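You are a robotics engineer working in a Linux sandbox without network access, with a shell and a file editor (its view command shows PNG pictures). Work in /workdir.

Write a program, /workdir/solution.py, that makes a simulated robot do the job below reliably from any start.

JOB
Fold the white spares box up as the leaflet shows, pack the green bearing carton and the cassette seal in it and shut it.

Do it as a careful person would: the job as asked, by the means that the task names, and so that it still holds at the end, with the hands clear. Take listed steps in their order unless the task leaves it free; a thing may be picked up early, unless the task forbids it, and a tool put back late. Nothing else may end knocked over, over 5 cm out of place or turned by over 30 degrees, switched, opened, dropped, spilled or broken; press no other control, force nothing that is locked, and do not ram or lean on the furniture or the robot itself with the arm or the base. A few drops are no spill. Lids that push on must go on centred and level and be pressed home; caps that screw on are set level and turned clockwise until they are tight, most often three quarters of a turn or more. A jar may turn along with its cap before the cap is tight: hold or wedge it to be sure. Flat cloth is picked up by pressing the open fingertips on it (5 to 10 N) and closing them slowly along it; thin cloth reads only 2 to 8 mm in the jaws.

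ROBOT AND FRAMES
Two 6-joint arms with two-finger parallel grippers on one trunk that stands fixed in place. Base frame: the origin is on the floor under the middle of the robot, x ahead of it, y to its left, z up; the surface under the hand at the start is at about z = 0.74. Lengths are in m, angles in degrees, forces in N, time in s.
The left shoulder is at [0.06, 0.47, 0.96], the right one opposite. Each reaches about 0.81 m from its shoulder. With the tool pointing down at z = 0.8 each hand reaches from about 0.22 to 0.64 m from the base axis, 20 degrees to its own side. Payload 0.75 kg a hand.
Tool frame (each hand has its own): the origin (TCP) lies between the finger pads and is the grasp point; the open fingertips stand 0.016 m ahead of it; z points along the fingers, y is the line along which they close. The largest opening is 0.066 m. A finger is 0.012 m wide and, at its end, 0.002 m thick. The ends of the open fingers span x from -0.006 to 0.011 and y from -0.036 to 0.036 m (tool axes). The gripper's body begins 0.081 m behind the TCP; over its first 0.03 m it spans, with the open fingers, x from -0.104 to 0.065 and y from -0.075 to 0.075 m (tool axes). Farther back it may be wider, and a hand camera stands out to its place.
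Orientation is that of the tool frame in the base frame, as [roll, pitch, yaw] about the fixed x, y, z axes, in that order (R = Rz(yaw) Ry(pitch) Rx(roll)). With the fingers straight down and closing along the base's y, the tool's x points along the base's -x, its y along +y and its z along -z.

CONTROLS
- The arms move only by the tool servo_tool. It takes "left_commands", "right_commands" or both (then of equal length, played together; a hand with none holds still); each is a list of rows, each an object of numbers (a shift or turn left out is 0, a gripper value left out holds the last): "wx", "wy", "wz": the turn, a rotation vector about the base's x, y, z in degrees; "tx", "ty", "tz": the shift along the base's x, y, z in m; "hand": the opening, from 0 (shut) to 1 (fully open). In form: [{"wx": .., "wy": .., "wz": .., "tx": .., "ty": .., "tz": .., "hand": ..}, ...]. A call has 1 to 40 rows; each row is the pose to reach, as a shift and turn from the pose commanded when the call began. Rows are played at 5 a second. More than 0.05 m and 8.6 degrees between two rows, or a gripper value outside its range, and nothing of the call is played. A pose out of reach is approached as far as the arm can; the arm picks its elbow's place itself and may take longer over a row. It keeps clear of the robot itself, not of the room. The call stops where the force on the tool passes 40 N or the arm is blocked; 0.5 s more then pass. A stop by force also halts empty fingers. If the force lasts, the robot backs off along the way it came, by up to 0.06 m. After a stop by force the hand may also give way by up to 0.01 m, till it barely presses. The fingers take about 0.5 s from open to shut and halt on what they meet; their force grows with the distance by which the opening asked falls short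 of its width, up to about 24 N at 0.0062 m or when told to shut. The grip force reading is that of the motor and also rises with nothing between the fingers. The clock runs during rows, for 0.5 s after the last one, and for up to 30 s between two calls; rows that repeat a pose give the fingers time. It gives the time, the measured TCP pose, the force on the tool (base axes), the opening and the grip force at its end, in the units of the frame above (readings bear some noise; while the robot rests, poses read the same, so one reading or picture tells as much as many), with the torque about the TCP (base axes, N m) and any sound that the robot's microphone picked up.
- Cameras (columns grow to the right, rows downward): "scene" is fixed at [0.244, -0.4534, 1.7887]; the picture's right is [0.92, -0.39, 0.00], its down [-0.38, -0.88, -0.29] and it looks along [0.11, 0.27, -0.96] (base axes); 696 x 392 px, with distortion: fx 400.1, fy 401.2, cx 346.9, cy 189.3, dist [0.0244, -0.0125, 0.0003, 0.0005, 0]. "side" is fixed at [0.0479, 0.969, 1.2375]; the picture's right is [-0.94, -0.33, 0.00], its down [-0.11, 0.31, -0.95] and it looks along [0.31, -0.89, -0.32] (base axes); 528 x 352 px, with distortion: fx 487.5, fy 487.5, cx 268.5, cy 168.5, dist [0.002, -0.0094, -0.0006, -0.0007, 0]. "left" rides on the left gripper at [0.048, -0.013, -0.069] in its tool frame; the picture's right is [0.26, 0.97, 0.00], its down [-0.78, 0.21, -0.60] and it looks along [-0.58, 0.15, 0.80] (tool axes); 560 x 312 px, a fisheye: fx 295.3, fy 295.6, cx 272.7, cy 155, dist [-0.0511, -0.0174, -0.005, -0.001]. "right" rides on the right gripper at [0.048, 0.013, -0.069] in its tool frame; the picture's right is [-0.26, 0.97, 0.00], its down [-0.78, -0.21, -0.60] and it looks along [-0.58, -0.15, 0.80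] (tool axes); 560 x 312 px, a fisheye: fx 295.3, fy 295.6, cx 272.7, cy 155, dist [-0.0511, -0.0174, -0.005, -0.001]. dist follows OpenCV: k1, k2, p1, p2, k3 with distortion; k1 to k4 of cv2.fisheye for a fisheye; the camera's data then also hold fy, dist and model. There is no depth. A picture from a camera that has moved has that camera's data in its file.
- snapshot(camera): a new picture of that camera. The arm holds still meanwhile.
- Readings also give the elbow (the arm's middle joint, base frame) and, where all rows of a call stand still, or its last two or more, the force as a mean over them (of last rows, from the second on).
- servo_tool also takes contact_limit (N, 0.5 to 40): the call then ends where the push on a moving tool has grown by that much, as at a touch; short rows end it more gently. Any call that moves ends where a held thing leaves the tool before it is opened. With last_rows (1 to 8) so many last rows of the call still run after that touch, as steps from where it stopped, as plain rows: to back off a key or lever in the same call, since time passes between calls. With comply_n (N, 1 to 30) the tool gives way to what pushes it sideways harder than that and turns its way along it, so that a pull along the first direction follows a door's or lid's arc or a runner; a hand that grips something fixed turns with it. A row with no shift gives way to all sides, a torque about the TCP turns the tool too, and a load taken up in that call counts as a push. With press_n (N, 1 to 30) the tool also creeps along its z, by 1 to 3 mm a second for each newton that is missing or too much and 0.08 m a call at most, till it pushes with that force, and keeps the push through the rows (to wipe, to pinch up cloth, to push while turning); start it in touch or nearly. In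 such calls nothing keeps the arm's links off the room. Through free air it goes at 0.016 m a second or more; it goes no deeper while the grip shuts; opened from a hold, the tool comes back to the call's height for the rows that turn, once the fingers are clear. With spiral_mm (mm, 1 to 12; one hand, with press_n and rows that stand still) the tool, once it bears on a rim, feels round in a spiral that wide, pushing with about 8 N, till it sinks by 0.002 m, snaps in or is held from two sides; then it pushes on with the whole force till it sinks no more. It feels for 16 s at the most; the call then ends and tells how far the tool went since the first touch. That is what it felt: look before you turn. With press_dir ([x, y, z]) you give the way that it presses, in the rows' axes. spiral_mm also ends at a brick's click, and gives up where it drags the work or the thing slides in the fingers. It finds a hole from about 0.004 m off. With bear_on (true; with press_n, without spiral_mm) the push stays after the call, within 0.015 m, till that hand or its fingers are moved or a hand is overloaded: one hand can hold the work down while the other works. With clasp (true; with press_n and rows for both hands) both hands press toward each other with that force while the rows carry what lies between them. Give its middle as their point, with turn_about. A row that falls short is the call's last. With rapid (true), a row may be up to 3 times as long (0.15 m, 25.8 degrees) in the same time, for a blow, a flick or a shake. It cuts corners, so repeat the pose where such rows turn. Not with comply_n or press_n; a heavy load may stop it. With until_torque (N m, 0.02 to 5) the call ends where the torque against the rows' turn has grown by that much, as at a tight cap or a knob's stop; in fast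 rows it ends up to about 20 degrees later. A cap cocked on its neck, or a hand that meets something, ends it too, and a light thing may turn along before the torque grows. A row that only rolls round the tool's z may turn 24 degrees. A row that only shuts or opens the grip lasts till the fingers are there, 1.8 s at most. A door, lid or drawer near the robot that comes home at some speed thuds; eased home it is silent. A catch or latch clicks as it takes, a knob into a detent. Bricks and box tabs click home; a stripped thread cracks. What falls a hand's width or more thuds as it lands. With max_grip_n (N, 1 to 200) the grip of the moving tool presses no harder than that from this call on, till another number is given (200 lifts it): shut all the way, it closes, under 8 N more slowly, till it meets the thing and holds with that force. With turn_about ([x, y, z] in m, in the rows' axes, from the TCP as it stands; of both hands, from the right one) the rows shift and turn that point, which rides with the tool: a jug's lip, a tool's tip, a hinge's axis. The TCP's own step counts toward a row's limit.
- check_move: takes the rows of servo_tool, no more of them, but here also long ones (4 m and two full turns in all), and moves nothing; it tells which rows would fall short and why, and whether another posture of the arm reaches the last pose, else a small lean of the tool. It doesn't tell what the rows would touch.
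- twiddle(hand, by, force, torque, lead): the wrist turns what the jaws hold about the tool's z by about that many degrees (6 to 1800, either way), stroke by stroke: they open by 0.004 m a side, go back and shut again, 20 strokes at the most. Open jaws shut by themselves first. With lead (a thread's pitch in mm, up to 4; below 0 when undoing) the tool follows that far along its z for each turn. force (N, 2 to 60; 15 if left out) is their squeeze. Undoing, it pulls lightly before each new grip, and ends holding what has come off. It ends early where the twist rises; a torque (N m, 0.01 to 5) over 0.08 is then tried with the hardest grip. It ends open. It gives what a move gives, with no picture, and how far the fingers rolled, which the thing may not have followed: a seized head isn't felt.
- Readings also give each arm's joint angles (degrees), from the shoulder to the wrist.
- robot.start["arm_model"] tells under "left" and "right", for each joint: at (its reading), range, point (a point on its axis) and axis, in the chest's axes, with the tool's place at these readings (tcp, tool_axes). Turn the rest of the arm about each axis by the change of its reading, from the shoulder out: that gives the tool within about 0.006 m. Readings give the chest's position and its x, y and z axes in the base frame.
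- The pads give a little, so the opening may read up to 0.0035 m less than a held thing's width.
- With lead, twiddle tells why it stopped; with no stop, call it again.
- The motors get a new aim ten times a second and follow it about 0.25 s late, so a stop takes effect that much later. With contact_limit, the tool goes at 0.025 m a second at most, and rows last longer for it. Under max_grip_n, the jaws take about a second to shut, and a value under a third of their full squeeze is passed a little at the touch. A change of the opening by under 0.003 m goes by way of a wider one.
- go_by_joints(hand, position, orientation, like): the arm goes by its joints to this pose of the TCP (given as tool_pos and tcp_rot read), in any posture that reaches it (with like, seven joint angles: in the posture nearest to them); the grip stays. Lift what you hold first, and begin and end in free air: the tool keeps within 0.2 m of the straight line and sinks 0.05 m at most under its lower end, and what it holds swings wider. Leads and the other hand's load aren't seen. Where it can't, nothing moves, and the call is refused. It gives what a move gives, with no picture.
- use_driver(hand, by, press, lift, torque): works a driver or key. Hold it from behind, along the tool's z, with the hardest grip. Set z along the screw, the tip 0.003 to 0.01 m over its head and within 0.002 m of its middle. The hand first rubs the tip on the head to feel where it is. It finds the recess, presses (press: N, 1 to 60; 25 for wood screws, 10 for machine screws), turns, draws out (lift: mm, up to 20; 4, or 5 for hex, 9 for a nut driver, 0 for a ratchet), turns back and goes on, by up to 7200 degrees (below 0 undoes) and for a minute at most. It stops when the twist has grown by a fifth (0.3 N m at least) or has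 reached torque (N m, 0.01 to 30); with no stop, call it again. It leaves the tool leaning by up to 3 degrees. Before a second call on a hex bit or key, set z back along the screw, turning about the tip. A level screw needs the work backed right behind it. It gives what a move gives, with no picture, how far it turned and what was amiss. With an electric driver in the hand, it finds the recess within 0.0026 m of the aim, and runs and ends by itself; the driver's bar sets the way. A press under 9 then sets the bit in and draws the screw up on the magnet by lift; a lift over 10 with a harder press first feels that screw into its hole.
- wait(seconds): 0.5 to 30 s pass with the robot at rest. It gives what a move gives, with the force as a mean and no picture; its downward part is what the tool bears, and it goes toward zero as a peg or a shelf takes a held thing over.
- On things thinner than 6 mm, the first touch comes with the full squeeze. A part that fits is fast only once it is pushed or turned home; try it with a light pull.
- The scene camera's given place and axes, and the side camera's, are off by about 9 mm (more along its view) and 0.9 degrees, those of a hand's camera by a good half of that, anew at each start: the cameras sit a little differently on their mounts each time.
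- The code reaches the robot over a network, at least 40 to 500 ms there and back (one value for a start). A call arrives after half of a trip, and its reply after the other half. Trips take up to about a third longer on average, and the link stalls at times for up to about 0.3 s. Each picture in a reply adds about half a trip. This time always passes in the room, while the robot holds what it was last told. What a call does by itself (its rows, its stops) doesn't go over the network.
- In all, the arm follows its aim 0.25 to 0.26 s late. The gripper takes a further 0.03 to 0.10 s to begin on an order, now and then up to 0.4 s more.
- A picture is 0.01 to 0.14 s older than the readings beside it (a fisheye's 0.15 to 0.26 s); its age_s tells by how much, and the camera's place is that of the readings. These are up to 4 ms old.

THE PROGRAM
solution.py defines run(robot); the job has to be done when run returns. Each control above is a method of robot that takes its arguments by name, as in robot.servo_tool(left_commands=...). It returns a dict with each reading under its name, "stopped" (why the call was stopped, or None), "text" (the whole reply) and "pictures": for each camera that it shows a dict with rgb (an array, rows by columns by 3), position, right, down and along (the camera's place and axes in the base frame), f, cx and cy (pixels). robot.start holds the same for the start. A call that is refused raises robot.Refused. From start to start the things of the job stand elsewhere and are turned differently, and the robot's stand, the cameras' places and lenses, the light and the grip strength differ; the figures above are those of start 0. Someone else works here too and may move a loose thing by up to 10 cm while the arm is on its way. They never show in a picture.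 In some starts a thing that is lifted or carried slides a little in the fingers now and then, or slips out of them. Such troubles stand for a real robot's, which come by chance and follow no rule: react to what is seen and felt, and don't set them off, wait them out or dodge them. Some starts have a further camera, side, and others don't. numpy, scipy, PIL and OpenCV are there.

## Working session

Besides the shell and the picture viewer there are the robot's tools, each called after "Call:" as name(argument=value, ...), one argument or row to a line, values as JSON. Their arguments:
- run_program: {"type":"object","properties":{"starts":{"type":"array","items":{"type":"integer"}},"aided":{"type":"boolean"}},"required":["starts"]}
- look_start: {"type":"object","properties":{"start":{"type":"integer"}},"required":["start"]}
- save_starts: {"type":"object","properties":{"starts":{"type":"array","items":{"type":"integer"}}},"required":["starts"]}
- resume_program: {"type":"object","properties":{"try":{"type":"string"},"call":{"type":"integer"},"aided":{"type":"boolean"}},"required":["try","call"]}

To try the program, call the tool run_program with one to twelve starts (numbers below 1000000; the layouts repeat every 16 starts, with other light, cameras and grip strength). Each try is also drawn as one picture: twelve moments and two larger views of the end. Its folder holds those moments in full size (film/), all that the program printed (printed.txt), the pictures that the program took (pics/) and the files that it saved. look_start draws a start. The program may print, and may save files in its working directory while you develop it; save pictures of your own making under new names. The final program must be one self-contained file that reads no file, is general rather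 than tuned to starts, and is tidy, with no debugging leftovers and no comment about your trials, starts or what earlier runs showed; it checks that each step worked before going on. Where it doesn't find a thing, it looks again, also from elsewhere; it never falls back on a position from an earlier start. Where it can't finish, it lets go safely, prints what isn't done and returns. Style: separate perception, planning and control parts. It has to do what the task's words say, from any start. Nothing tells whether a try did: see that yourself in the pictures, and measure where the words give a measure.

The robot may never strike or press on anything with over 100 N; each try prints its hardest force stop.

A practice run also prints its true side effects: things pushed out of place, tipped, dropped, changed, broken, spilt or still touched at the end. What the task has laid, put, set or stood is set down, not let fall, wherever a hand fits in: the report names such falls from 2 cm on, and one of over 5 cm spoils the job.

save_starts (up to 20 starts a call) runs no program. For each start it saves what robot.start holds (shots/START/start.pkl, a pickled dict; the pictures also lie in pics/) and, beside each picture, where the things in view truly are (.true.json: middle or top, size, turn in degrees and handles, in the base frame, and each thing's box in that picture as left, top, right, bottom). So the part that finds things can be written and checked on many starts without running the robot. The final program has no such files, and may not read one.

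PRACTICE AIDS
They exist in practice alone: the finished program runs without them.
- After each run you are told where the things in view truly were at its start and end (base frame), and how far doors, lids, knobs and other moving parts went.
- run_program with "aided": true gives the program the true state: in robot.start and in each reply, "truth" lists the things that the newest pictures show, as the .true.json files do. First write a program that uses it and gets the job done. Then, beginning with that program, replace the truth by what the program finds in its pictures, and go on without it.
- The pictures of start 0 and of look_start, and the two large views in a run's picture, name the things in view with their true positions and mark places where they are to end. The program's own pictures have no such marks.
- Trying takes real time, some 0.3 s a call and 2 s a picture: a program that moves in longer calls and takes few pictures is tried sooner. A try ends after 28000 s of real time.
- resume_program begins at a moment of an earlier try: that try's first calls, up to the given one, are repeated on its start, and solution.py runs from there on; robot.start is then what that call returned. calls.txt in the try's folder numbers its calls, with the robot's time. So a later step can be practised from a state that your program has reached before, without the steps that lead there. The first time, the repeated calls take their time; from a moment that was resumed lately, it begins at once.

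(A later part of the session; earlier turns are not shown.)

```bash
cd /workdir; cat > solution.py <<'EOF'
import numpy as np, pickle
from scipy.spatial.transform import Rotation as Rot

def look_R(side, cam_pos, target, up=(0,0,1)):
    s = -1 if side=='left' else 1
    pc = np.array([0.048, 0.013*s, -0.069])
    right=np.array([-0.26*s,0.97,0]); along=np.array([-0.58,-0.15*s,0.80])
    right/=np.linalg.norm(right); along-=right*(right@along); along/=np.linalg.norm(along)
    down=np.cross(along,right)
    Rc=np.c_[right,down,along]
    a=np.array(target,float)-cam_pos; a/=np.linalg.norm(a)
    d=np.array(up,float); d-=a*(a@d); d/=np.linalg.norm(d)
    Rw=np.c_[np.cross(d,a),d,a]
    R=Rw@Rc.T
    return np.array(cam_pos)-R@pc, R

class A:
    def __init__(s,robot):
        s.r=robot; st=robot.start
        s.p={h:np.array(st[h+'_tool_pos']) for h in('left','right')}
        s.R={h:Rot.from_euler('xyz',st[h+'_tcp_rot'],degrees=True) for h in('left','right')}
    def go(s,h,p,R,hand=1):
        R=Rot.from_matrix(R); d=np.array(p)-s.p[h]; w=(R*s.R[h].inv()).as_rotvec(degrees=True)
        n=int(max(np.linalg.norm(d)/0.03,np.linalg.norm(w)/7))+1
        rows=[dict(zip(('tx','ty','tz','wx','wy','wz'),map(float,np.r_[d,w]*k/n)),hand=hand) for k in range(1,n+1)]
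        o=s.r.servo_tool(**{h+'_commands':rows})
        s.p[h]=np.array(p); s.R[h]=R
        print('cmd',np.round(p,4),R.as_euler('xyz',degrees=True).round(1)); print(o['text'], list(o['pictures']))
        return o

def run(robot):
    a=A(robot)
    print([k for k in dir(robot) if not k.startswith('_')])
    # start 7: leaflet
    for k,(c,t) in enumerate([((0.5,-0.217,1.06),(0.73,-0.217,0.88)),((0.58,-0.32,1.06),(0.73,-0.32,0.93)),((0.58,-0.217,1.06),(0.73,-0.217,0.93)),((0.58,-0.12,1.06),(0.73,-0.12,0.93)),
              ((0.57,-0.12,0.98),(0.73,-0.12,0.85)),((0.57,-0.217,0.98),(0.73,-0.217,0.85)),((0.57,-0.32,0.98),(0.73,-0.32,0.85))]):
        p,R=look_R('right',np.array(c),t)
        a.go('right',p,R)
        o=robot.snapshot(camera='right')
    print(o['text'])
    o=robot.snapshot(camera='side');o=robot.snapshot(camera='scene')
EOF
```

```text
(no output)
```

Call:
run_program(
  starts=[0],
  aided=true,
)

```text
start 0: the program ran to its end; ended at 18 s after 16 calls; force stops 0; side effects: none; picture: runs/002_start0/film.png
truly, at the start (base frame, m): white spares box middle [0.514, -0.236, 0.741], turned 172.0 degrees; green bearing carton middle [0.369, 0.177, 0.754], turned -149.0 degrees; white spares box inside top [0.514, -0.237, 0.743], turned 172.0 degrees; cassette seal middle [0.414, 0.093, 0.752], turned 28.0 degrees; white spares box back wall middle [0.496, -0.361, 0.741], turned to -0.0 degrees (shut 90.0, open 0.0); white spares box right back ear middle [0.376, -0.344, 0.741], turned to 0.0 degrees (shut 90.0, open 0.0); white spares box left back ear middle [0.617, -0.378, 0.741], turned to 0.0 degrees (shut 90.0, open 0.0); white spares box lid middle [0.48, -0.482, 0.741], turned to 0.0 degrees (shut 90.0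, open 0.0); white spares box right side middle [0.393, -0.219, 0.741], turned to 0.0 degrees (shut 90.0, open 0.0); blue order tray middle [0.392, 0.135, 0.746], turned -152.0 degrees; white spares box left side middle [0.634, -0.253, 0.741], turned to 0.0 degrees (shut 90.0, open 0.0); white spares box right lid wing middle [0.369, -0.47, 0.741], turned to 0.0 degrees (shut 90.0, open 0.0); white spares box left lid wing middle [0.59, -0.5, 0.741], turned to 0.0 degrees (shut 90.0, open 0.0); white spares box front wall middle [0.531, -0.11, 0.741], turned to -0.0 degrees (shut 90.0, open 0.0); box leaflet middle [0.778, -0.217, 0.873], turned -88.0 degrees; white spares box lid flap middle [0.464, -0.598, 0.741], turned to 0.0 degrees (shut 90.0, open 0.0)
truly, at the end (base frame, m): white spares box middle [0.514, -0.236, 0.741], turned 172.0 degrees; green bearing carton middle [0.369, 0.177, 0.754], turned -149.0 degrees; white spares box inside top [0.514, -0.237, 0.743], turned 172.0 degrees; cassette seal middle [0.414, 0.093, 0.752], turned 28.0 degrees; white spares box left lid wing middle [0.59, -0.5, 0.741], turned to 0.0 degrees (shut 90.0, open 0.0); white spares box left back ear middle [0.617, -0.378, 0.741], turned to 0.0 degrees (shut 90.0, open 0.0); white spares box lid middle [0.48, -0.482, 0.741], turned to 0.0 degrees (shut 90.0, open 0.0); white spares box lid flap middle [0.464, -0.598, 0.741], turned to 0.0 degrees (shut 90.0, open 0.0); white spares box back wall middle [0.496, -0.361, 0.741], turned to -0.0 degrees (shut 90.0, open 0.0); blue order tray middle [0.392, 0.135, 0.746], turned -152.0 degrees; white spares box left side middle [0.634, -0.253, 0.741], turned to 0.0 degrees (shut 90.0, open 0.0); white spares box right lid wing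 middle [0.369, -0.47, 0.741], turned to 0.0 degrees (shut 90.0, open 0.0); orange cloth middle [0.611, -0.798, 0.758], its own corners [[0.595, -0.816, 0.741], [0.55, -0.739, 0.741], [0.63, -0.708, 0.741], [0.65, -0.873, 0.741]], 26% lying open; box leaflet middle [0.778, -0.217, 0.873], turned -88.0 degrees; checked cloth middle [0.724, -0.787, 0.762], its own corners [[0.777, -0.825, 0.742], [0.758, -0.717, 0.748], [0.703, -0.66, 0.755], [0.702, -0.868, 0.741]], 29% lying open; white spares box right back ear middle [0.376, -0.344, 0.741], turned to 0.0 degrees (shut 90.0, open 0.0)
truly, parts that move: white spares box back wall turns from 90 (shut) to 0 (open) degrees: -0 at the start, -0 to -0 on the way, -0 at the end; white spares box right back ear turns from 90 (shut) to 0 (open) degrees: 0 at the start, 0 to 0 on the way, 0 at the end; white spares box left back ear turns from 90 (shut) to 0 (open) degrees: 0 at the start, 0 to 0 on the way, 0 at the end; white spares box lid turns from 90 (shut) to 0 (open) degrees: 0 at the start, 0 to 0 on the way, 0 at the end; white spares box right side turns from 90 (shut) to 0 (open) degrees: 0 at the start, 0 to 0 on the way, 0 at the end; white spares box left side turns from 90 (shut) to 0 (open) degrees: 0 at the start, 0 to 0 on the way, 0 at the end; white spares box right lid wing turns from 90 (shut) to 0 (open) degrees: 0 at the start, 0 to 0 on the way, 0 at the end; white spares box left lid wing turns from 90 (shut) to 0 (open) degrees: 0 at the start, 0 to 0 on the way, 0 at the end
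est position: [0.0, 0.0002, 0.9599]
chest axes: [[1.0, 0.0, 0.0], [0.0, 1.0, 0.0], [0.0, 0.0, 1.0]] []
cmd [ 0.635  -0.1201  0.9252] [-176.3   13.6 -164.6]
time_s: 10.9
left_tool_pos: [0.3316, 0.1221, 1.0203]
left_tcp_rot: [179.3, -0.5, 179.8]
left_force: [-0.4, -0.1, -0.4]
left_torque: [-0.02, 0.02, -0.01]
left_width: 0.0661
left_grasp_force: 0.0
left_joint angles: [52.0, 16.9, 0.0, 75.0, 0.0, 89.0, 51.8]
left_elbow: [0.1489, 0.3561, 1.23]
right_tool_pos: [0.6259, -0.3024, 0.908]
right_tcp_rot: [-176.5, 12.3, -164.5]
right_force: [17.1, 5.7, -0.7]
right_torque: [0.02, 0.17, -0.04]
right_width: 0.0661
right_grasp_force: 0.1
right_joint angles: [17.8, 43.7, 0.0, 52.6, -4.2, 71.7, 3.6]
right_elbow: [0.298, -0.393, 1.1361]
right joints allow a turn about the tool's z of: [170.0, -170.0]
chest position: [0.0, 0.0002, 0.9599]
chest axes: [[1.0, 0.0, 0.0], [0.0, 1.0, 0.0], [0.0, 0.0, 1.0]] []
cmd [ 0.635  -0.2171  0.9252] [-176.3   13.6 -164.6]
time_s: 13.3
left_tool_pos: [0.3316, 0.1222, 1.0203]
left_tcp_rot: [179.3, -0.5, 179.8]
left_force: [-0.4, 0.2, -0.2]
left_torque: [-0.03, 0.0, 0.03]
left_width: 0.0661
left_grasp_force: 0.1
left_joint angles: [52.0, 16.9, 0.0, 75.0, 0.0, 89.0, 51.8]
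left_elbow: [0.1489, 0.3561, 1.23]
right_tool_pos: [0.6251, -0.399, 0.9099]
right_tcp_rot: [-176.8, 12.5, -164.8]
right_force: [15.5, 2.6, 0.1]
right_torque: [-0.08, 0.21, 0.01]
right_width: 0.0661
right_grasp_force: 0.0
right_joint angles: [7.7, 37.8, 0.0, 63.0, -1.8, 66.5, -6.6]
right_elbow: [0.2889, -0.4391, 1.1609]
right joints allow a turn about the tool's z of: [180.0, -160.0]
chest position: [0.0, 0.0002, 0.9599]
chest axes: [[1.0, 0.0, 0.0], [0.0, 1.0, 0.0], [0.0, 0.0, 1.0]] []
cmd [ 0.635  -0.3201  0.9252] [-176.3   13.6 -164.6]
time_s: 15.9
left_tool_pos: [0.3316, 0.1222, 1.0203]
left_tcp_rot: [179.3, -0.5, 179.8]
left_force: [0.2, -0.1, -0.2]
left_torque: [-0.04, -0.01, 0.0]
left_width: 0.0661
left_grasp_force: 0.0
left_joint angles: [52.0, 16.9, 0.0, 75.0, 0.0, 89.0, 51.8]
left_elbow: [0.1489, 0.3561, 1.23]
right_tool_pos: [0.6244, -0.5045, 0.9123]
right_tcp_rot: [-177.2, 12.7, -165.0]
right_force: [8.3, -1.0, -2.4]
right_torque: [-0.08, -0.12, 0.0]
right_width: 0.0661
right_grasp_force: 0.0
right_joint angles: [-4.0, 36.6, 0.0, 64.7, 1.5, 65.8, -19.2]
right_elbow: [0.2859, -0.4859, 1.1651]
right joints allow a turn about the tool's z of: [190.0, -150.0]
chest position: [0.0, 0.0002, 0.9599]
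chest axes: [[1.0, 0.0, 0.0], [0.0, 1.0, 0.0], [0.0, 0.0, 1.0]] []
taken
```

```bash
cd /workdir; ls runs/002_start0 runs/002_start0/*/; cat runs/002_start0/calls.txt; grep -v -E "^(left|chest)" runs/002_start0/printed.txt | head -70
```

```text
runs/002_start0:
calls.txt
film
film.png
pics
printed.txt
solution.py

runs/002_start0/film/:
00_0s.png
01_0s.png
02_5s.png
03_5s.png
04_11s.png
05_11s.png
06_16s.png
07_16s.png
08_18s.png
09_18s.png
10_18s.png
11_18s.png

runs/002_start0/pics/:
000_left.json
000_left.png
000_right.json
000_right.png
000_scene.json
000_scene.png
000_side.json
000_side.png
002_right.json
002_right.png
004_right.json
004_right.png
007_right.json
007_right.png
009_right.json
009_right.png
012_right.json
012_right.png
014_right.json
014_right.png
016_right.json
016_right.png
018_side.json
018_side.png
019_scene.json
019_scene.png
1 2.0 s servo_tool
2 2.5 s snapshot
3 4.7 s servo_tool
4 5.1 s snapshot
5 6.6 s servo_tool
6 7.1 s snapshot
7 8.5 s servo_tool
8 9.1 s snapshot
9 10.9 s servo_tool
10 11.4 s snapshot
11 13.3 s servo_tool
12 13.8 s snapshot
13 15.9 s servo_tool
14 16.3 s snapshot
15 17.0 s snapshot
16 17.8 s snapshot
['Refused', 'start']
cmd [ 0.566  -0.2171  1.0064] [-176.    14.6 -164.5]
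time_s: 2.0
right_tool_pos: [0.5656, -0.216, 1.0049]
right_tcp_rot: [-176.4, 14.5, -164.8]
right_force: [-11.9, -6.4, -4.8]
right_torque: [0.14, -0.16, 0.03]
right_width: 0.0661
right_grasp_force: 0.1
right_joint angles: [29.1, 35.1, 0.0, 49.9, -7.0, 81.9, 14.5]
right_elbow: [0.253, -0.3619, 1.1709]
right joints allow a turn about the tool's z of: [160.0, -190.0]
cmd [ 0.6432 -0.3201  1.0031] [-176.8   11.8 -164.7]
time_s: 4.7
right_tool_pos: [0.6382, -0.3159, 1.0018]
right_tcp_rot: [-176.9, 12.3, -164.7]
right_force: [-11.6, -3.0, -3.8]
right_torque: [-0.03, -0.22, -0.04]
right_width: 0.0661
right_grasp_force: 0.1
right_joint angles: [16.0, 51.7, 0.0, 19.3, -3.3, 96.8, 0.3]
right_elbow: [0.322, -0.3949, 1.0988]
right hand out of reach, approached as far as the arm can: row 5 (row 5: the arm is stretched; short by 0.009 m and 0.0 degrees)
right joints allow a turn about the tool's z of: [170.0, -170.0]
cmd [ 0.6432 -0.2171  1.0031] [-176.8   11.8 -164.7]
time_s: 6.6
right_tool_pos: [0.6356, -0.3045, 1.0005]
right_tcp_rot: [-177.0, 12.0, -164.3]
right_force: [-6.6, -2.1, -1.7]
right_torque: [0.08, -0.1, 0.08]
right_width: 0.0661
right_grasp_force: 0.0
right_joint angles: [17.1, 53.9, 0.0, 15.2, -3.3, 99.0, 0.8]
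right_elbow: [0.3249, -0.3881, 1.0889]
right hand out of reach, approached as far as the arm can: row 1 (row 1: the arm is stretched; short by 0.018 m and 0.0 degrees)
right joints allow a turn about the tool's z of: [170.0, -170.0]
cmd [ 0.6432 -0.1201  1.0031] [-176.8   11.8 -164.7]
time_s: 8.5
right_tool_pos: [0.6353, -0.3022, 1.0003]
right_tcp_rot: [-177.0, 12.0, -164.5]
right_force: [-3.8, -0.4, 0.8]
right_torque: [0.1, -0.22, 0.04]
right_width: 0.0661
right_grasp_force: 0.1
right_joint angles: [17.4, 55.0, 0.0, 13.1, -3.4, 100.0, 1.2]
right_elbow: [0.327, -0.386, 1.0831]
right hand out of reach, approached as far as the arm can: row 1 (row 1: the arm is stretched; short by 0.021 m and 0.0 degrees)
right joints allow a turn about the tool's z of: [170.0, -170.0]
cmd [ 0.635  -0.1201  0.9252] [-176.3   13.6 -164.6]
time_s: 10.9
right_tool_pos: [0.6259, -0.3024, 0.908]
right_tcp_rot: [-176.5, 12.3, -164.5]
right_force: [17.1, 5.7, -0.7]
right_torque: [0.02, 0.17, -0.04]
right_width: 0.0661
right_grasp_force: 0.1
right_joint angles: [17.8, 43.7, 0.0, 52.6, -4.2, 71.7, 3.6]
right_elbow: [0.298, -0.393, 1.1361]
right joints allow a turn about the tool's z of: [170.0, -170.0]
cmd [ 0.635  -0.2171  0.9252] [-176.3   13.6 -164.6]
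time_s: 13.3
right_tool_pos: [0.6251, -0.399, 0.9099]
right_tcp_rot: [-176.8, 12.5, -164.8]
right_force: [15.5, 2.6, 0.1]
right_torque: [-0.08, 0.21, 0.01]
right_width: 0.0661
right_grasp_force: 0.0
right_joint angles: [7.7, 37.8, 0.0, 63.0, -1.8, 66.5, -6.6]
right_elbow: [0.2889, -0.4391, 1.1609]
right joints allow a turn about the tool's z of: [180.0, -160.0]
```

View /workdir/runs/002_start0/film.png

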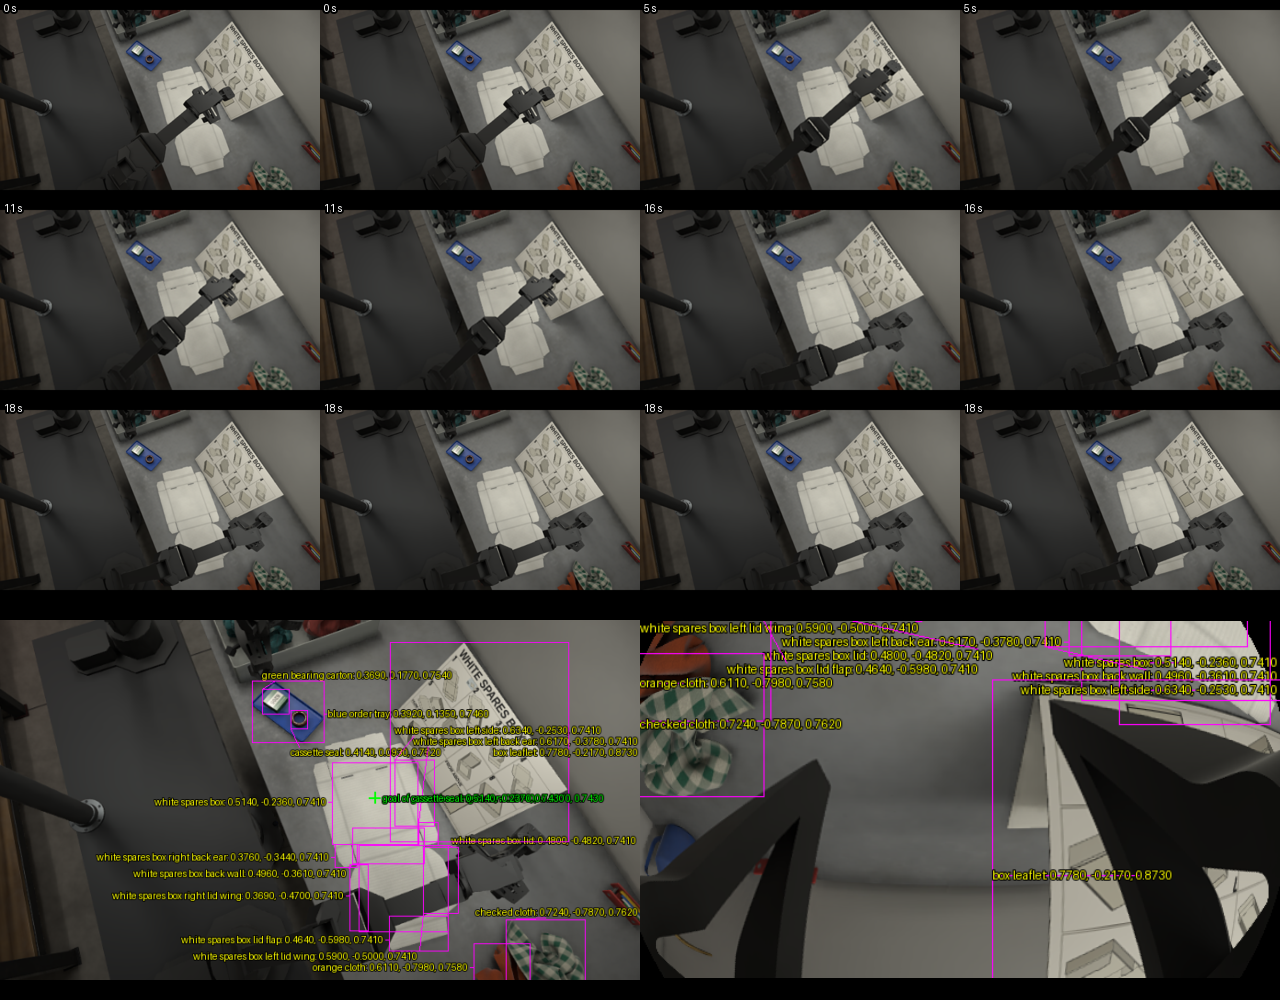

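```bash
cd /workdir; python -c "
import cv2,numpy as np
ims=[cv2.rotate(cv2.imread(f'runs/002_start0/pics/{i:03d}_right.png'),cv2.ROTATE_180) for i in (2,4,12,14)]
ims=[cv2.resize(i,None,fx=1.6,fy=1.6,interpolation=cv2.INTER_CUBIC) for i in ims]
cv2.imwrite('tmp/a.png',np.vstack([np.hstack(ims[:2]),np.hstack(ims[2:])]))
"
```

```text
(no output)
```

View /workdir/tmp/a.png

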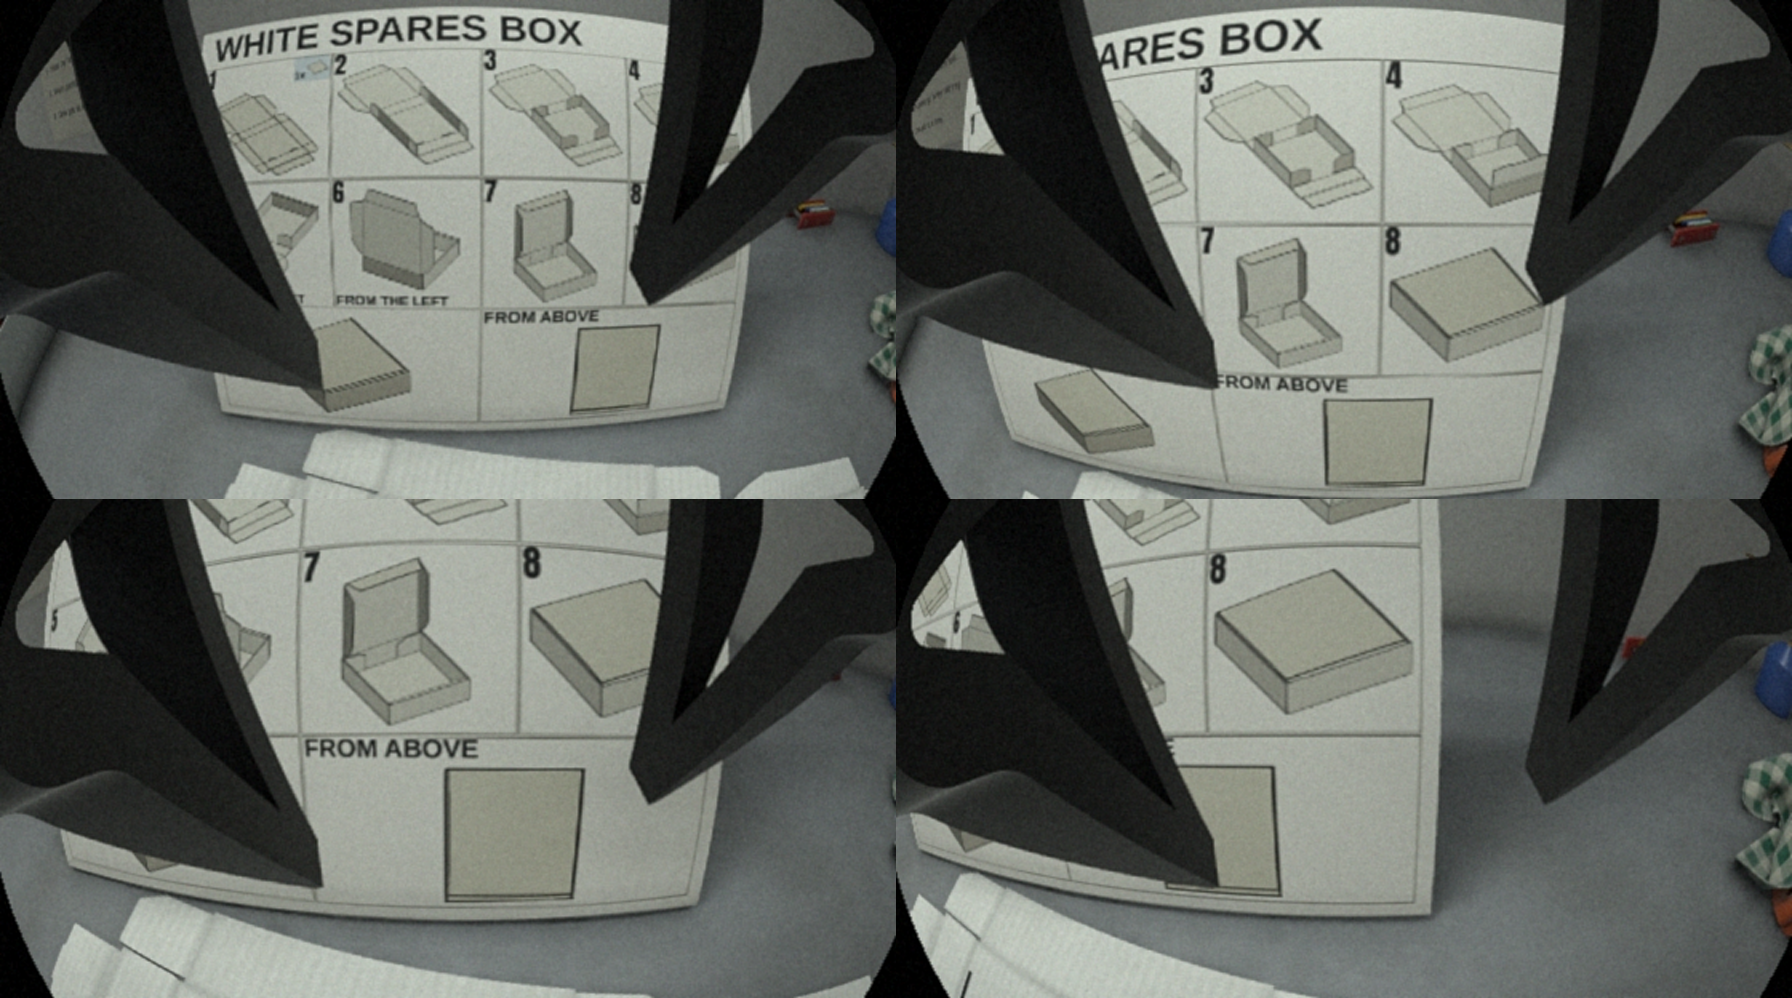

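```bash
mkdir -p /workdir/dev; cd /workdir; cat > dev/base.py <<'EOF'
import numpy as np, cv2
from scipy.spatial.transform import Rotation as Rot
HANDS=('left','right')
UP=np.array([0,0,1.])
def unit(v):
    v=np.asarray(v,float); return v/np.linalg.norm(v)
def rot(axis,deg):
    return Rot.from_rotvec(unit(axis)*np.radians(deg)).as_matrix()
def rvec(R): return Rot.from_matrix(R).as_rotvec(degrees=True)
def rmat(w): return Rot.from_rotvec(w,degrees=True).as_matrix()
def frame(z,y):
    z=unit(z); y=np.asarray(y,float); y=unit(y-z*(y@z)); return np.c_[np.cross(y,z),y,z]

class Kin:
    def __init__(s,model,chest):
        idx=[0,1,3,4,5,6]
        s.q0=np.array(model['at'])[idx]; s.rng=np.array(model['range'])[idx]
        s.pt=np.array(model['point'])[idx]+chest; s.ax=np.array([unit(a) for a in np.array(model['axis'])[idx]])
        s.tcp=np.array(model['tcp'])+chest
        U,_,V=np.linalg.svd(np.array(model['tool_axes']).T); s.R0=U@V
        s.shoulder=s.pt[1]
    def fk(s,q,full=False):
        R=np.eye(3); t=np.zeros(3); P=[];A=[]
        Rs=Rot.from_rotvec(s.ax*np.radians(q-s.q0)[:,None]).as_matrix()
        for i in range(6):
            P.append(R@s.pt[i]+t); A.append(R@s.ax[i])
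            t=t+R@(s.pt[i]-Rs[i]@s.pt[i]); R=R@Rs[i]
        p=R@s.tcp+t; R=R@s.R0
        return (p,R,np.array(P),np.array(A)) if full else (p,R)
    def jac(s,q):
        p,R,P,A=s.fk(q,True); return p,R,np.vstack([np.cross(A,p-P).T,A.T])
    def ik(s,p,R,q):
        q=np.array(q,float)
        for _ in range(60):
            p1,R1,J=s.jac(q); e=np.r_[p-p1,np.radians(rvec(R@R1.T))*0.2]; J[3:]*=0.2
            if np.linalg.norm(e)<1e-4: return q,True
            d=np.degrees(np.linalg.solve(J.T@J+1e-5*np.eye(6),J.T@e)); d*=min(1,15/np.abs(d).max())
            q=np.clip(q+d,s.rng[:,0],s.rng[:,1]); q[2]=max(q[2],20)
        return q,False

class Cam:
    def __init__(s,d):
        s.rgb=d.get('rgb'); s.t=np.array(d['position'],float)
        U,_,V=np.linalg.svd(np.c_[d['right'],d['down'],d['along']]); s.R=U@V
        s.f=np.array([d['f'],d.get('fy',d['f'])]); s.c=np.array([d['cx'],d['cy']]); s.k=np.array(d.get('dist',[0]*5),float); s.fish=d.get('model')=='fisheye'
    def proj_c(s,X):
        if s.fish:
            r=np.hypot(X[...,0],X[...,1])+1e-12; th=np.arctan2(r,X[...,2]); t2=np.minimum(th,1.3)**2
            d=th*(1+t2*(s.k[0]+t2*(s.k[1]+t2*(s.k[2]+t2*s.k[3]))))
            return X[...,:2]*(d/r)[...,None]*s.f+s.c
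        x=X[...,0]/np.maximum(X[...,2],1e-3); y=X[...,1]/np.maximum(X[...,2],1e-3); r2=np.minimum(x*x+y*y,2); k=s.k
        g=1+r2*(k[0]+r2*(k[1]+r2*k[4]))
        return np.stack([x*g+2*k[2]*x*y+k[3]*(r2+2*x*x),y*g+k[2]*(r2+2*y*y)+2*k[3]*x*y],-1)*s.f+s.c
    def proj(s,P): return s.proj_c((np.asarray(P)-s.t)@s.R)
    def rays(s,uv):
        uv=np.asarray(uv,float); sh=uv.shape[:-1]; K=np.array([[s.f[0],0,s.c[0]],[0,s.f[1],s.c[1]],[0,0,1]])
        n=(cv2.fisheye.undistortPoints if s.fish else cv2.undistortPoints)(uv.reshape(-1,1,2),K,s.k).reshape(-1,2)
        return (np.c_[n,np.ones(len(n))]@s.R.T).reshape(sh+(3,))
    def on_plane(s,uv,z):
        d=s.rays(uv); return s.t+d*((z-s.t[2])/d[...,2])[...,None]

class Rig:
    def __init__(s,robot,model=None):
        s.robot=robot; st=robot.start; s.n=0; s.log=[]
        s.kin={h:Kin((model or st['arm_model'])[h],np.array([0,0,.96])) for h in HANDS}
        s.read(st); s.cp={h:s.p[h].copy() for h in HANDS}; s.cR={h:s.R[h].copy() for h in HANDS}; s.open={h:1.0 for h in HANDS}
    def read(s,o):
        s.o=o
        if 'left_tool_pos' not in o: return o
        s.p={h:np.array(o[h+'_tool_pos']) for h in HANDS}
        s.R={h:Rot.from_euler('xyz',o[h+'_tcp_rot'],degrees=True).as_matrix() for h in HANDS}
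        s.q={h:np.array(o[h+'_joint angles'])[[0,1,3,4,5,6]] for h in HANDS}
        s.F={h:np.array(o[h+'_force']) for h in HANDS}; s.w={h:o[h+'_width'] for h in HANDS}
        return o
    def call(s,name,**k):
        o=getattr(s.robot,name)(**k); s.n+=1; s.read(o)
        s.log.append(dict(n=s.n,name=name,args=k,o={a:b for a,b in o.items() if a!='pictures'},pics={c:{a:b for a,b in d.items() if a!='rgb'} for c,d in o.get('pictures',{}).items()}))
        return o
    def snap(s,c):
        o=s.call('snapshot',camera=c); return Cam(o['pictures'][c])
    def dense(s,h,way,v,w):
        out=[]; p,R,g=s.cp[h],s.cR[h],s.open[h]
        for x in way:
            p1=p if x[0] is None else np.array(x[0],float); R1=R if x[1] is None else x[1]; g1=x[2] if len(x)>2 else g
            dw=rvec(R1@R.T); n=max(1,int(np.ceil(max(np.linalg.norm(p1-p)/(v*.2),np.linalg.norm(dw)/(w*.2))-1e-6)))
            out+=[(p+(p1-p)*k/n,rmat(dw*k/n)@R,g+(g1-g)*k/n) for k in range(1,n+1)]; p,R,g=p1,R1,g1
        return out
    def play(s,v=.15,w=35,opts={},**ways):
        P={h:s.dense(h,x,v,w) for h,x in ways.items()}; n=max(map(len,P.values()))
        for h in P:
            P[h]+=[P[h][-1]]*(n-len(P[h])); q=s.q[h]
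            for p,R,g in P[h]:
                q,ok=s.kin[h].ik(p,R,q)
                if not ok: raise RuntimeError(f'unreachable {h} {p} {q.round()}')
        for i in range(0,n,40):
            k={h+'_commands':[dict(zip(('tx','ty','tz','wx','wy','wz','hand'),map(float,np.r_[p-s.cp[h],rvec(R@s.cR[h].T),np.clip(g,0,1)]))) for p,R,g in P[h][i:i+40]] for h in P}
            o=s.call('servo_tool',**k,**opts)
            for h in P: s.cp[h],s.cR[h],s.open[h]=P[h][i:i+40][-1]
            s.log[-1]['cmd']={h:(s.cp[h].copy(),s.cR[h].copy()) for h in HANDS}
            if o['stopped'] or 'out of reach' in o['text']:
                print('STOP',s.n,o['stopped'],[l for l in o['text'].split('\n') if not l.startswith(('left_','right_','chest','time'))])
                for h in P: s.cp[h],s.cR[h]=s.p[h].copy(),s.R[h].copy()
                return False
        return True
    def show(s,h,tag=''):
        print(f"{s.n:3d} {tag} {h[0]} p={s.p[h].round(4)} err={((s.p[h]-s.cp[h])*1e3).round(1)} rerr={rvec(s.R[h]@s.cR[h].T).round(1)} F={s.F[h]} w={s.w[h]} q={s.q[h].round()}")

def cam_mount(h):
    s=-1 if h=='left' else 1
    right=unit([-0.26*s,0.97,0]); along=np.array([-0.58,-0.15*s,0.80]); along=unit(along-right*(right@along))
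    return np.array([0.048,0.013*s,-0.069]),np.c_[right,np.cross(along,right),along]
def down(yaw=0,tilt=0,toward=0):
    """tool pointing down, turned by yaw, then leaning so that it points toward azimuth `toward`"""
    a=np.radians(toward)
    return rot([np.sin(a),-np.cos(a),0],tilt)@rot(UP,yaw)@np.diag([-1.,1,-1])
def angles(o):
    return {t['name'].replace('white spares box ',''):t['now'] for t in truth(o) if 'now' in t}
def truth(o):
    t=o.get('truth',[]); return t['things'] if isinstance(t,dict) else t
EOF
cat > solution.py <<'EOF'
import sys, pickle, os
sys.path.insert(0,'/workdir/dev')
from base import *
def run(robot):
    r=Rig(robot); print(os.getcwd(), type(robot.start['truth']))
    try:
        r.play(left=[((0.3,0.3,1.0),down(-30))])
        for p,R in [((0.40,-0.1,0.93),down(0,25,180)),((0.40,-0.35,0.93),down(0,25,180)),((0.40,0.0,0.90),down(20,10,180)),((0.42,-0.1,0.93),down(0)),
                    ((0.36,-0.2,0.83),down(0,25,180)),((0.46,-0.2,0.83),down(0,15,180)),((0.46,-0.42,0.83),down(0,25,180)),((0.36,-0.42,0.83),down(0,25,180)),
                    ((0.36,0.04,0.83),down(30,0,180)),((0.46,0.04,0.83),down(30,20,50)),((0.40,-0.1,0.85),down(90,0,50)),((0.40,-0.1,0.85),down(50,30,50)),((0.40,-0.2,0.85),down(-30,0,50)),((0.40,-0.1,0.93),down(0,25,180))]:
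            try: r.play(right=[(p,R)])
            except RuntimeError as e: print(e); continue
            r.show('right'); r.snap('right')
        r.play(right=[((0.25,-0.55,1.0),down(0))]); r.snap('scene'); print(r.o['text']); print(list(r.o))
        for p,R in [((0.40,0.1,0.93),down(-45,0,180)),((0.40,0.0,0.90),down(-45,20,-50)),((0.40,0.05,0.85),down(0,10,-50)),((0.33,0.05,0.85),down(-90,0,-50)),((0.40,-0.05,0.83),down(-50,35,-50)),((0.33,0.07,0.83),down(-30,10,180))]:
            try: r.play(left=[(p,R)])
            except RuntimeError as e: print(e); continue
            r.show('left'); r.snap('left')
        r.play(left=[(None,None,0)]*3); r.snap('left'); r.snap('side')
    finally:
        pickle.dump(r.log,open('log.pkl','wb'))
EOF
```

```text
(no output)
```

Call:
run_program(
  starts=[7],
  aided=true,
)

```text
start 7: the program ran to its end; ended at 67 s after 44 calls; force stops 0; side effects: none; picture: runs/003_start7/film.png
truly, at the start (base frame, m): white spares box middle [0.389, -0.094, 0.741], turned 180.0 degrees; green bearing carton middle [0.58, 0.174, 0.754], turned 51.0 degrees; white spares box inside top [0.389, -0.096, 0.743], turned 180.0 degrees; cassette seal middle [0.509, 0.238, 0.752], turned -132.0 degrees; teal t-shirt middle [0.423, 0.552, 0.794], its own corners (two of the hem, then the upper outer ends) [[0.483, 0.559, 0.746], [0.472, 0.585, 0.745], [0.504, 0.553, 0.758], [0.461, 0.648, 0.783]], the middle of its top edge [0.403, 0.602, 0.848], 10% lying open; white spares box right side middle [0.267, -0.093, 0.741], turned to 0.0 degrees (shut 90.0, open 0.0); white spares box right back ear middle [0.267, -0.219, 0.741], turned to 0.0 degrees (shut 90.0, open 0.0); white spares box back wall middle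 [0.388, -0.221, 0.741], turned to -0.0 degrees (shut 90.0, open 0.0); white spares box right front ear middle [0.269, 0.034, 0.741], turned to -0.0 degrees (shut 90.0, open 0.0); white spares box front wall middle [0.39, 0.033, 0.741], turned to -0.0 degrees (shut 90.0, open 0.0); white spares box left side middle [0.511, -0.095, 0.741], turned to 0.0 degrees (shut 90.0, open 0.0); white spares box left back ear middle [0.51, -0.221, 0.741], turned to 0.0 degrees (shut 90.0, open 0.0); white spares box right lid wing middle [0.275, -0.345, 0.741], turned to 0.0 degrees (shut 90.0, open 0.0); white spares box lid middle [0.387, -0.342, 0.741], turned to 0.0 degrees (shut 90.0, open 0.0); grey laundry tote middle [0.53, 0.54, 0.782], turned 180.0 degrees; white spares box wall top middle [0.39, 0.061, 0.741], turned to -0.0 degrees (shut 90.0, open 0.0)
truly, at the end (base frame, m): white spares box middle [0.389, -0.094, 0.741], turned 180.0 degrees; green bearing carton middle [0.58, 0.174, 0.754], turned 51.0 degrees; white spares box inside top [0.389, -0.096, 0.743], turned 180.0 degrees; cassette seal middle [0.509, 0.238, 0.752], turned -132.0 degrees; white spares box inner wall middle [0.391, 0.089, 0.741], turned to 0.0 degrees (shut 90.0, open 0.0); white spares box wall top middle [0.39, 0.061, 0.741], turned to -0.0 degrees (shut 90.0, open 0.0); white spares box right front ear middle [0.269, 0.034, 0.741], turned to -0.0 degrees (shut 90.0, open 0.0); white spares box front wall middle [0.39, 0.033, 0.741], turned to -0.0 degrees (shut 90.0, open 0.0); white spares box right side middle [0.267, -0.093, 0.741], turned to 0.0 degrees (shut 90.0, open 0.0); white spares box left front ear middle [0.512, 0.032, 0.741], turned to -0.0 degrees (shut 90.0, open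 0.0); blue order tray middle [0.545, 0.206, 0.746], turned 48.0 degrees; white spares box left side middle [0.511, -0.095, 0.741], turned to 0.0 degrees (shut 90.0, open 0.0); white spares box lid flap middle [0.386, -0.459, 0.741], turned to 0.0 degrees (shut 90.0, open 0.0); white spares box right back ear middle [0.267, -0.219, 0.741], turned to 0.0 degrees (shut 90.0, open 0.0); white spares box back wall middle [0.388, -0.221, 0.741], turned to -0.0 degrees (shut 90.0, open 0.0); white spares box right lid wing middle [0.275, -0.345, 0.741], turned to 0.0 degrees (shut 90.0, open 0.0)
truly, parts that move: white spares box right side turns from 90 (shut) to 0 (open) degrees: 0 at the start, 0 to 0 on the way, 0 at the end; white spares box right back ear turns from 90 (shut) to 0 (open) degrees: 0 at the start, 0 to 0 on the way, 0 at the end; white spares box back wall turns from 90 (shut) to 0 (open) degrees: -0 at the start, -0 to -0 on the way, -0 at the end; white spares box right front ear turns from 90 (shut) to 0 (open) degrees: -0 at the start, -0 to -0 on the way, -0 at the end; white spares box front wall turns from 90 (shut) to 0 (open) degrees: -0 at the start, -0 to -0 on the way, -0 at the end; white spares box left side turns from 90 (shut) to 0 (open) degrees: 0 at the start, 0 to 0 on the way, 0 at the end; white spares box left back ear turns from 90 (shut) to 0 (open) degrees: 0 at the start, 0 to 0 on the way, 0 at the end; white spares box right lid wing turns from 90 (shut) to 0 (open) degrees: 0 at the start, 0 to 0 on the way, 0 at the end
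 -0.7] F=[10.6  2.5 -0.2] w=0.066 q=[15. 21. 90.  7. 93. 15.]
unreachable right [ 4.00000000e-01 -5.55111512e-17  9.00000000e-01] [ 51.  70.  20.  10. 126.  38.]
  6  r p=[ 0.4158 -0.1018  0.9297] err=[-4.2 -1.8 -0.3] rerr=[-0.   0.3  0.5] F=[-7.6 -8.1 -1.5] w=0.066 q=[46. 34. 65.  0. 81. 45.]
  8  r p=[ 0.359  -0.1996  0.8349] err=[-1.   0.4  4.9] rerr=[ 0.4 -0.7 -0.4] F=[2.1 1.6 2.8] w=0.066 q=[35. 33. 90. 14. 78. 30.]
 10  r p=[ 0.4547 -0.2014  0.8305] err=[-5.3 -1.4  0.5] rerr=[ 0.4  0.4 -0.4] F=[-9.2 -5.5  0.1] w=0.066 q=[31. 42. 71.  8. 80. 29.]
 12  r p=[ 0.4582 -0.4218  0.8222] err=[-1.8 -1.8 -7.8] rerr=[ 0.6  0.6 -0.7] F=[10.   0.7 -4.7] w=0.066 q=[ 5. 38. 84.  3. 84.  5.]
 14  r p=[ 0.3584 -0.4207  0.8287] err=[-1.6 -0.7 -1.3] rerr=[ 0.5  0.5 -0.2] F=[ 8.2  1.2 -3.7] w=0.066 q=[  7.  22. 111.   4.  72.   5.]
 16  r p=[0.3567 0.0372 0.8277] err=[-3.3 -2.8 -2.3] rerr=[ 0.2  0.6 -0. ] F=[ -8.2 -13.6  -0.5] w=0.066 q=[59. 60. 36.  1. 84. 29.]
 18  r p=[0.4581 0.0351 0.8083] err=[ -1.9  -4.9 -21.7] rerr=[-1.4  1.5 -0.2] F=[13.8 16.5 -3.6] w=0.066 q=[52. 59. 43. -0. 60. 22.]
 20  r p=[ 0.3971 -0.1012  0.8382] err=[ -2.9  -1.2 -11.8] rerr=[-0.3  2.3 -0.2] F=[ 8.2  9.  -3.1] w=0.066 q=[ 47.  38.  76.   2.  68. -44.]
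 22  r p=[ 0.3975 -0.1029  0.8418] err=[-2.5 -2.9 -8.2] rerr=[-0.3  1.8  0.4] F=[ 7.9  7.5 -3.7] w=0.066 q=[ 46.  24. 107.   8.  21. -11.]
 24  r p=[ 0.3959 -0.202   0.851 ] err=[-4.1 -2.   1. ] rerr=[-0.3 -0.7  0.2] F=[-6.5 -4.   0.5] w=0.066 q=[39. 24. 99. -1. 57. 69.]
 26  r p=[ 0.4    -0.1037  0.9291] err=[ 0.  -3.7 -0.9] rerr=[-0.2 -0.2 -0.4] F=[-10.6  -8.9  -1.5] w=0.066 q=[ 41.  47.  45.  17. 107.  43.]
taken
['stopped', 'text', 'taken', 'truth', 'pictures']
 30  l p=[0.3995 0.1038 0.928 ] err=[-0.5  3.8 -2. ] rerr=[ 0.6 -0.4  0.2] F=[-7.4  7.3 -1.8] w=0.066 q=[47. 31. 70. -1. 79.  3.]
 32  l p=[0.3988 0.0018 0.9024] err=[-1.2  1.8  2.4] rerr=[ 0.5 -0.5 -0.1] F=[ 1.  -2.3  3.8] w=0.066 q=[55. 35. 70. -3. 55. 11.]
 34  l p=[0.4015 0.0511 0.8522] err=[1.5 1.1 2.2] rerr=[ 1.  -0.5 -0.1] F=[ 0.4 -2.5  2.7] w=0.066 q=[51. 37. 75. -1. 58. 52.]
 36  l p=[0.3303 0.0547 0.8379] err=[  0.3   4.7 -12.1] rerr=[1.1 0.4 0.4] F=[ 6.1 -8.  -3.9] w=0.066 q=[ 57.  37.  78.  -0.  66. -32.]
 38  l p=[ 0.3982 -0.0419  0.8243] err=[-1.8  8.1 -5.7] rerr=[1.4 0.1 0.8] F=[-5.   9.4  2.9] w=0.066 q=[ 58.  42.  78. -13.  27.  19.]
 40  l p=[0.3272 0.0765 0.8165] err=[ -2.8   6.5 -13.5] rerr=[ 2.   0.4 -0.5] F=[ 1.3 -2.7 -4.8] w=0.066 q=[53. 40. 78.  8. 70. 20.]
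```

```bash
cd /workdir; ls runs/003_start7 runs/003_start7/pics | grep -v json | tr '\n' ' '; cat > dev/tools.py <<'EOF'
import json,glob,os,pickle,sys
import numpy as np,cv2
sys.path.insert(0,'/workdir/dev')
from base import *
def rundir(n): return glob.glob(f'/workdir/runs/{int(n):03d}_*')[0]
def loadcam(path):
    d=json.load(open(path[:-4]+'.json')); d['rgb']=cv2.imread(path)[...,::-1].copy(); return Cam(d)
def pics(n,cam='*'): return sorted(glob.glob(rundir(n)+f'/pics/*_{cam}.png'))
def montage(ims,cols,out,scale=1,labels=None):
    ims=[cv2.imread(i) if isinstance(i,str) else i for i in ims]
    ims=[cv2.resize(i,None,fx=scale,fy=scale,interpolation=cv2.INTER_CUBIC if scale>1 else cv2.INTER_AREA) for i in ims]
    H=max(i.shape[0] for i in ims); W=max(i.shape[1] for i in ims); rows=-(-len(ims)//cols)
    M=np.zeros((rows*H,cols*W,3),np.uint8)
    for k,i in enumerate(ims):
        y,x=k//cols*H,k%cols*W; M[y:y+i.shape[0],x:x+i.shape[1]]=i
        if labels: cv2.putText(M,str(labels[k]),(x+4,y+16),0,0.5,(0,255,255),1)
    cv2.imwrite(out,M)
if __name__=='__main__':
    n=sys.argv[1]; cam=sys.argv[2]; cols=int(sys.argv[3]); sc=float(sys.argv[4]); P=pics(n,cam)
    if len(sys.argv)>5: P=eval('P['+sys.argv[5]+']')
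    montage(P,cols,'/workdir/tmp/a.png',sc,[os.path.basename(p)[:-4] for p in P])
EOF
python dev/tools.py 3 right 3 0.9 1:13
```

```text
runs/003_start7: calls.txt film film.png log.pkl pics printed.txt solution.py  runs/003_start7/pics: 000_left.png 000_right.png 000_scene.png 000_side.png 004_right.png 006_right.png 009_right.png 011_right.png 013_right.png 016_right.png 018_right.png 021_right.png 024_right.png 026_right.png 029_right.png 031_right.png 034_right.png 036_scene.png 038_left.png 040_left.png 043_left.png 046_left.png 048_left.png 051_left.png 053_left.png 054_side.png 
```

View /workdir/tmp/a.png

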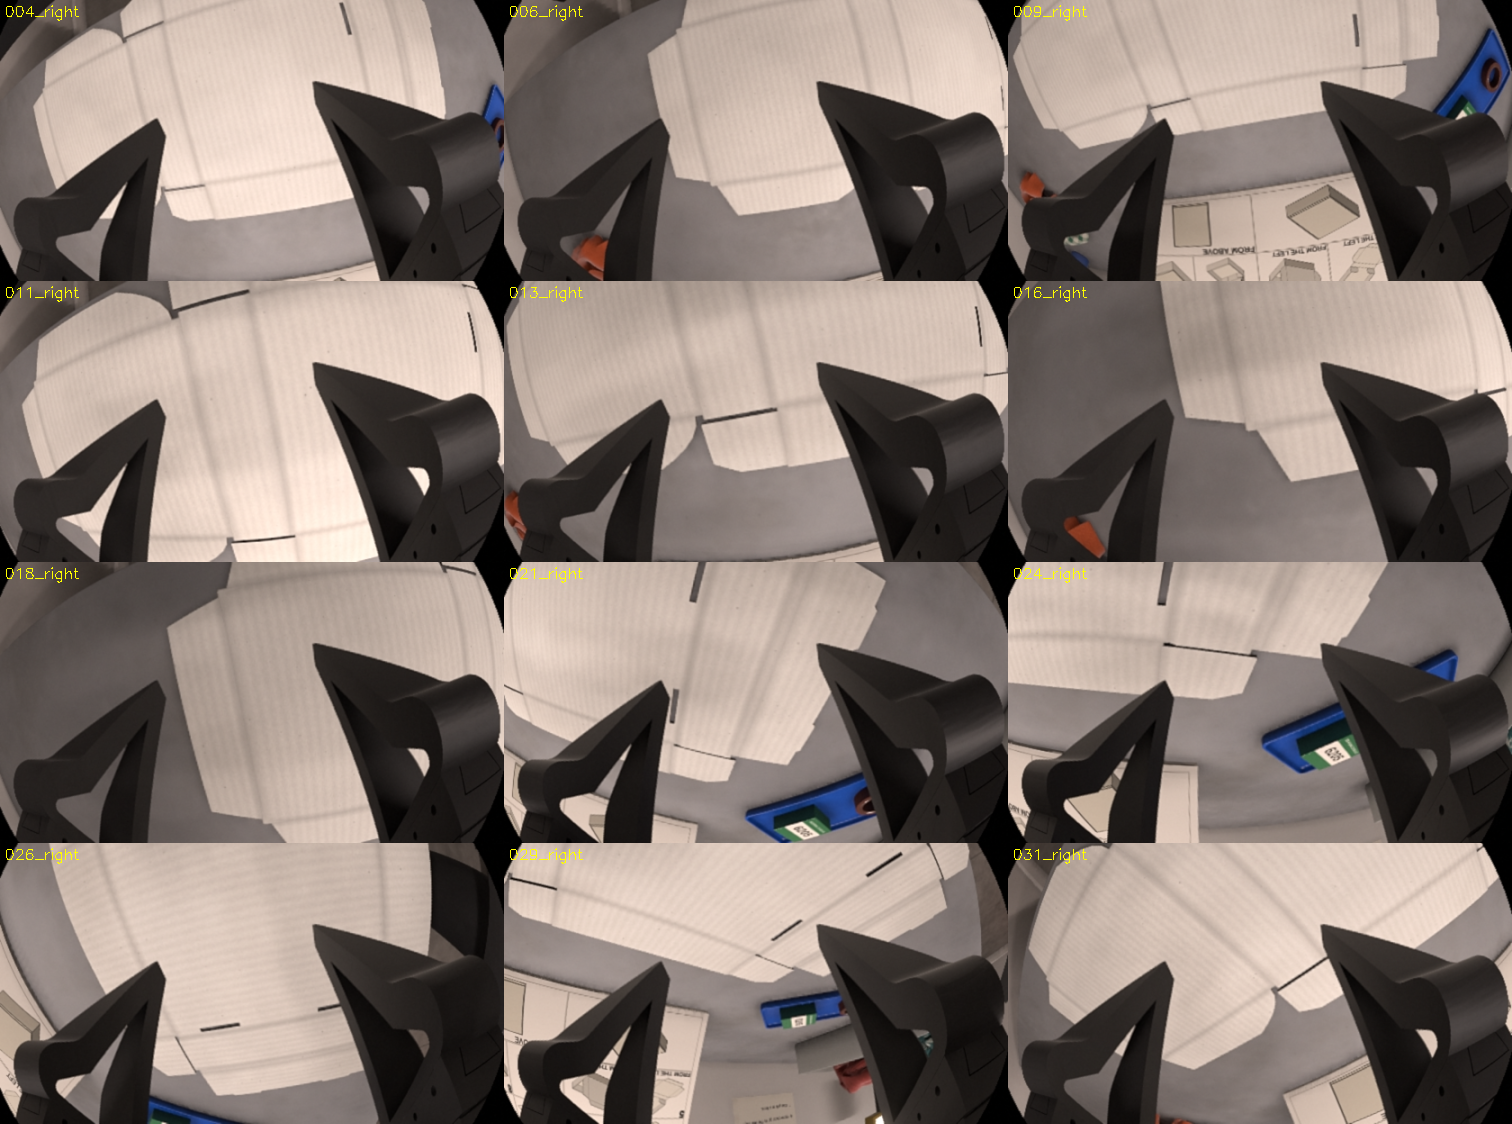

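```bash
cd /workdir; cat > tmp/rect.py <<'EOF'
import sys; sys.path.insert(0,'/workdir/dev')
from tools import *
def rect(cam,c,th,xr,yr,res,z=0.743):
    ys=np.arange(yr[1],yr[0],-res); xs=np.arange(xr[1],xr[0],-res)
    X,Y=np.meshgrid(xs,ys,indexing='ij'); P=np.stack([X,Y,0*X],-1)@rot(UP,th).T+[c[0],c[1],z]
    uv=cam.proj(P).astype(np.float32); im=cv2.remap(cam.rgb[...,::-1].copy(),uv[...,0],uv[...,1],cv2.INTER_CUBIC)
    for x in np.arange(-.2,.2,.05):
        r=int(round((xr[1]-x)/res)); cv2.line(im,(0,r),(12,r),(0,255,255)); cv2.putText(im,f'{x*1e3:.0f}',(14,r+4),0,.4,(0,255,255))
    for y in np.arange(-.45,.3,.05):
        r=int(round((yr[1]-y)/res)); cv2.line(im,(r,0),(r,12),(0,255,255)); cv2.putText(im,f'{y*1e3:.0f}',(r-10,24),0,.4,(0,255,255))
    return im
if __name__=='__main__':
    c=loadcam(rundir(3)+'/pics/036_scene.png')
    a=rect(c,(0.389,-0.094),-0.4,(-.18,.18),(-.43,.25),0.0005)
    c=loadcam(rundir(3)+'/pics/004_right.png')
    b=rect(c,(0.389,-0.094),-0.4,(-.18,.18),(-.43,.25),0.0005)
    cv2.imwrite('tmp/a.png',np.vstack([a,b]))
EOF
python tmp/rect.py
```

```text
(no output)
```

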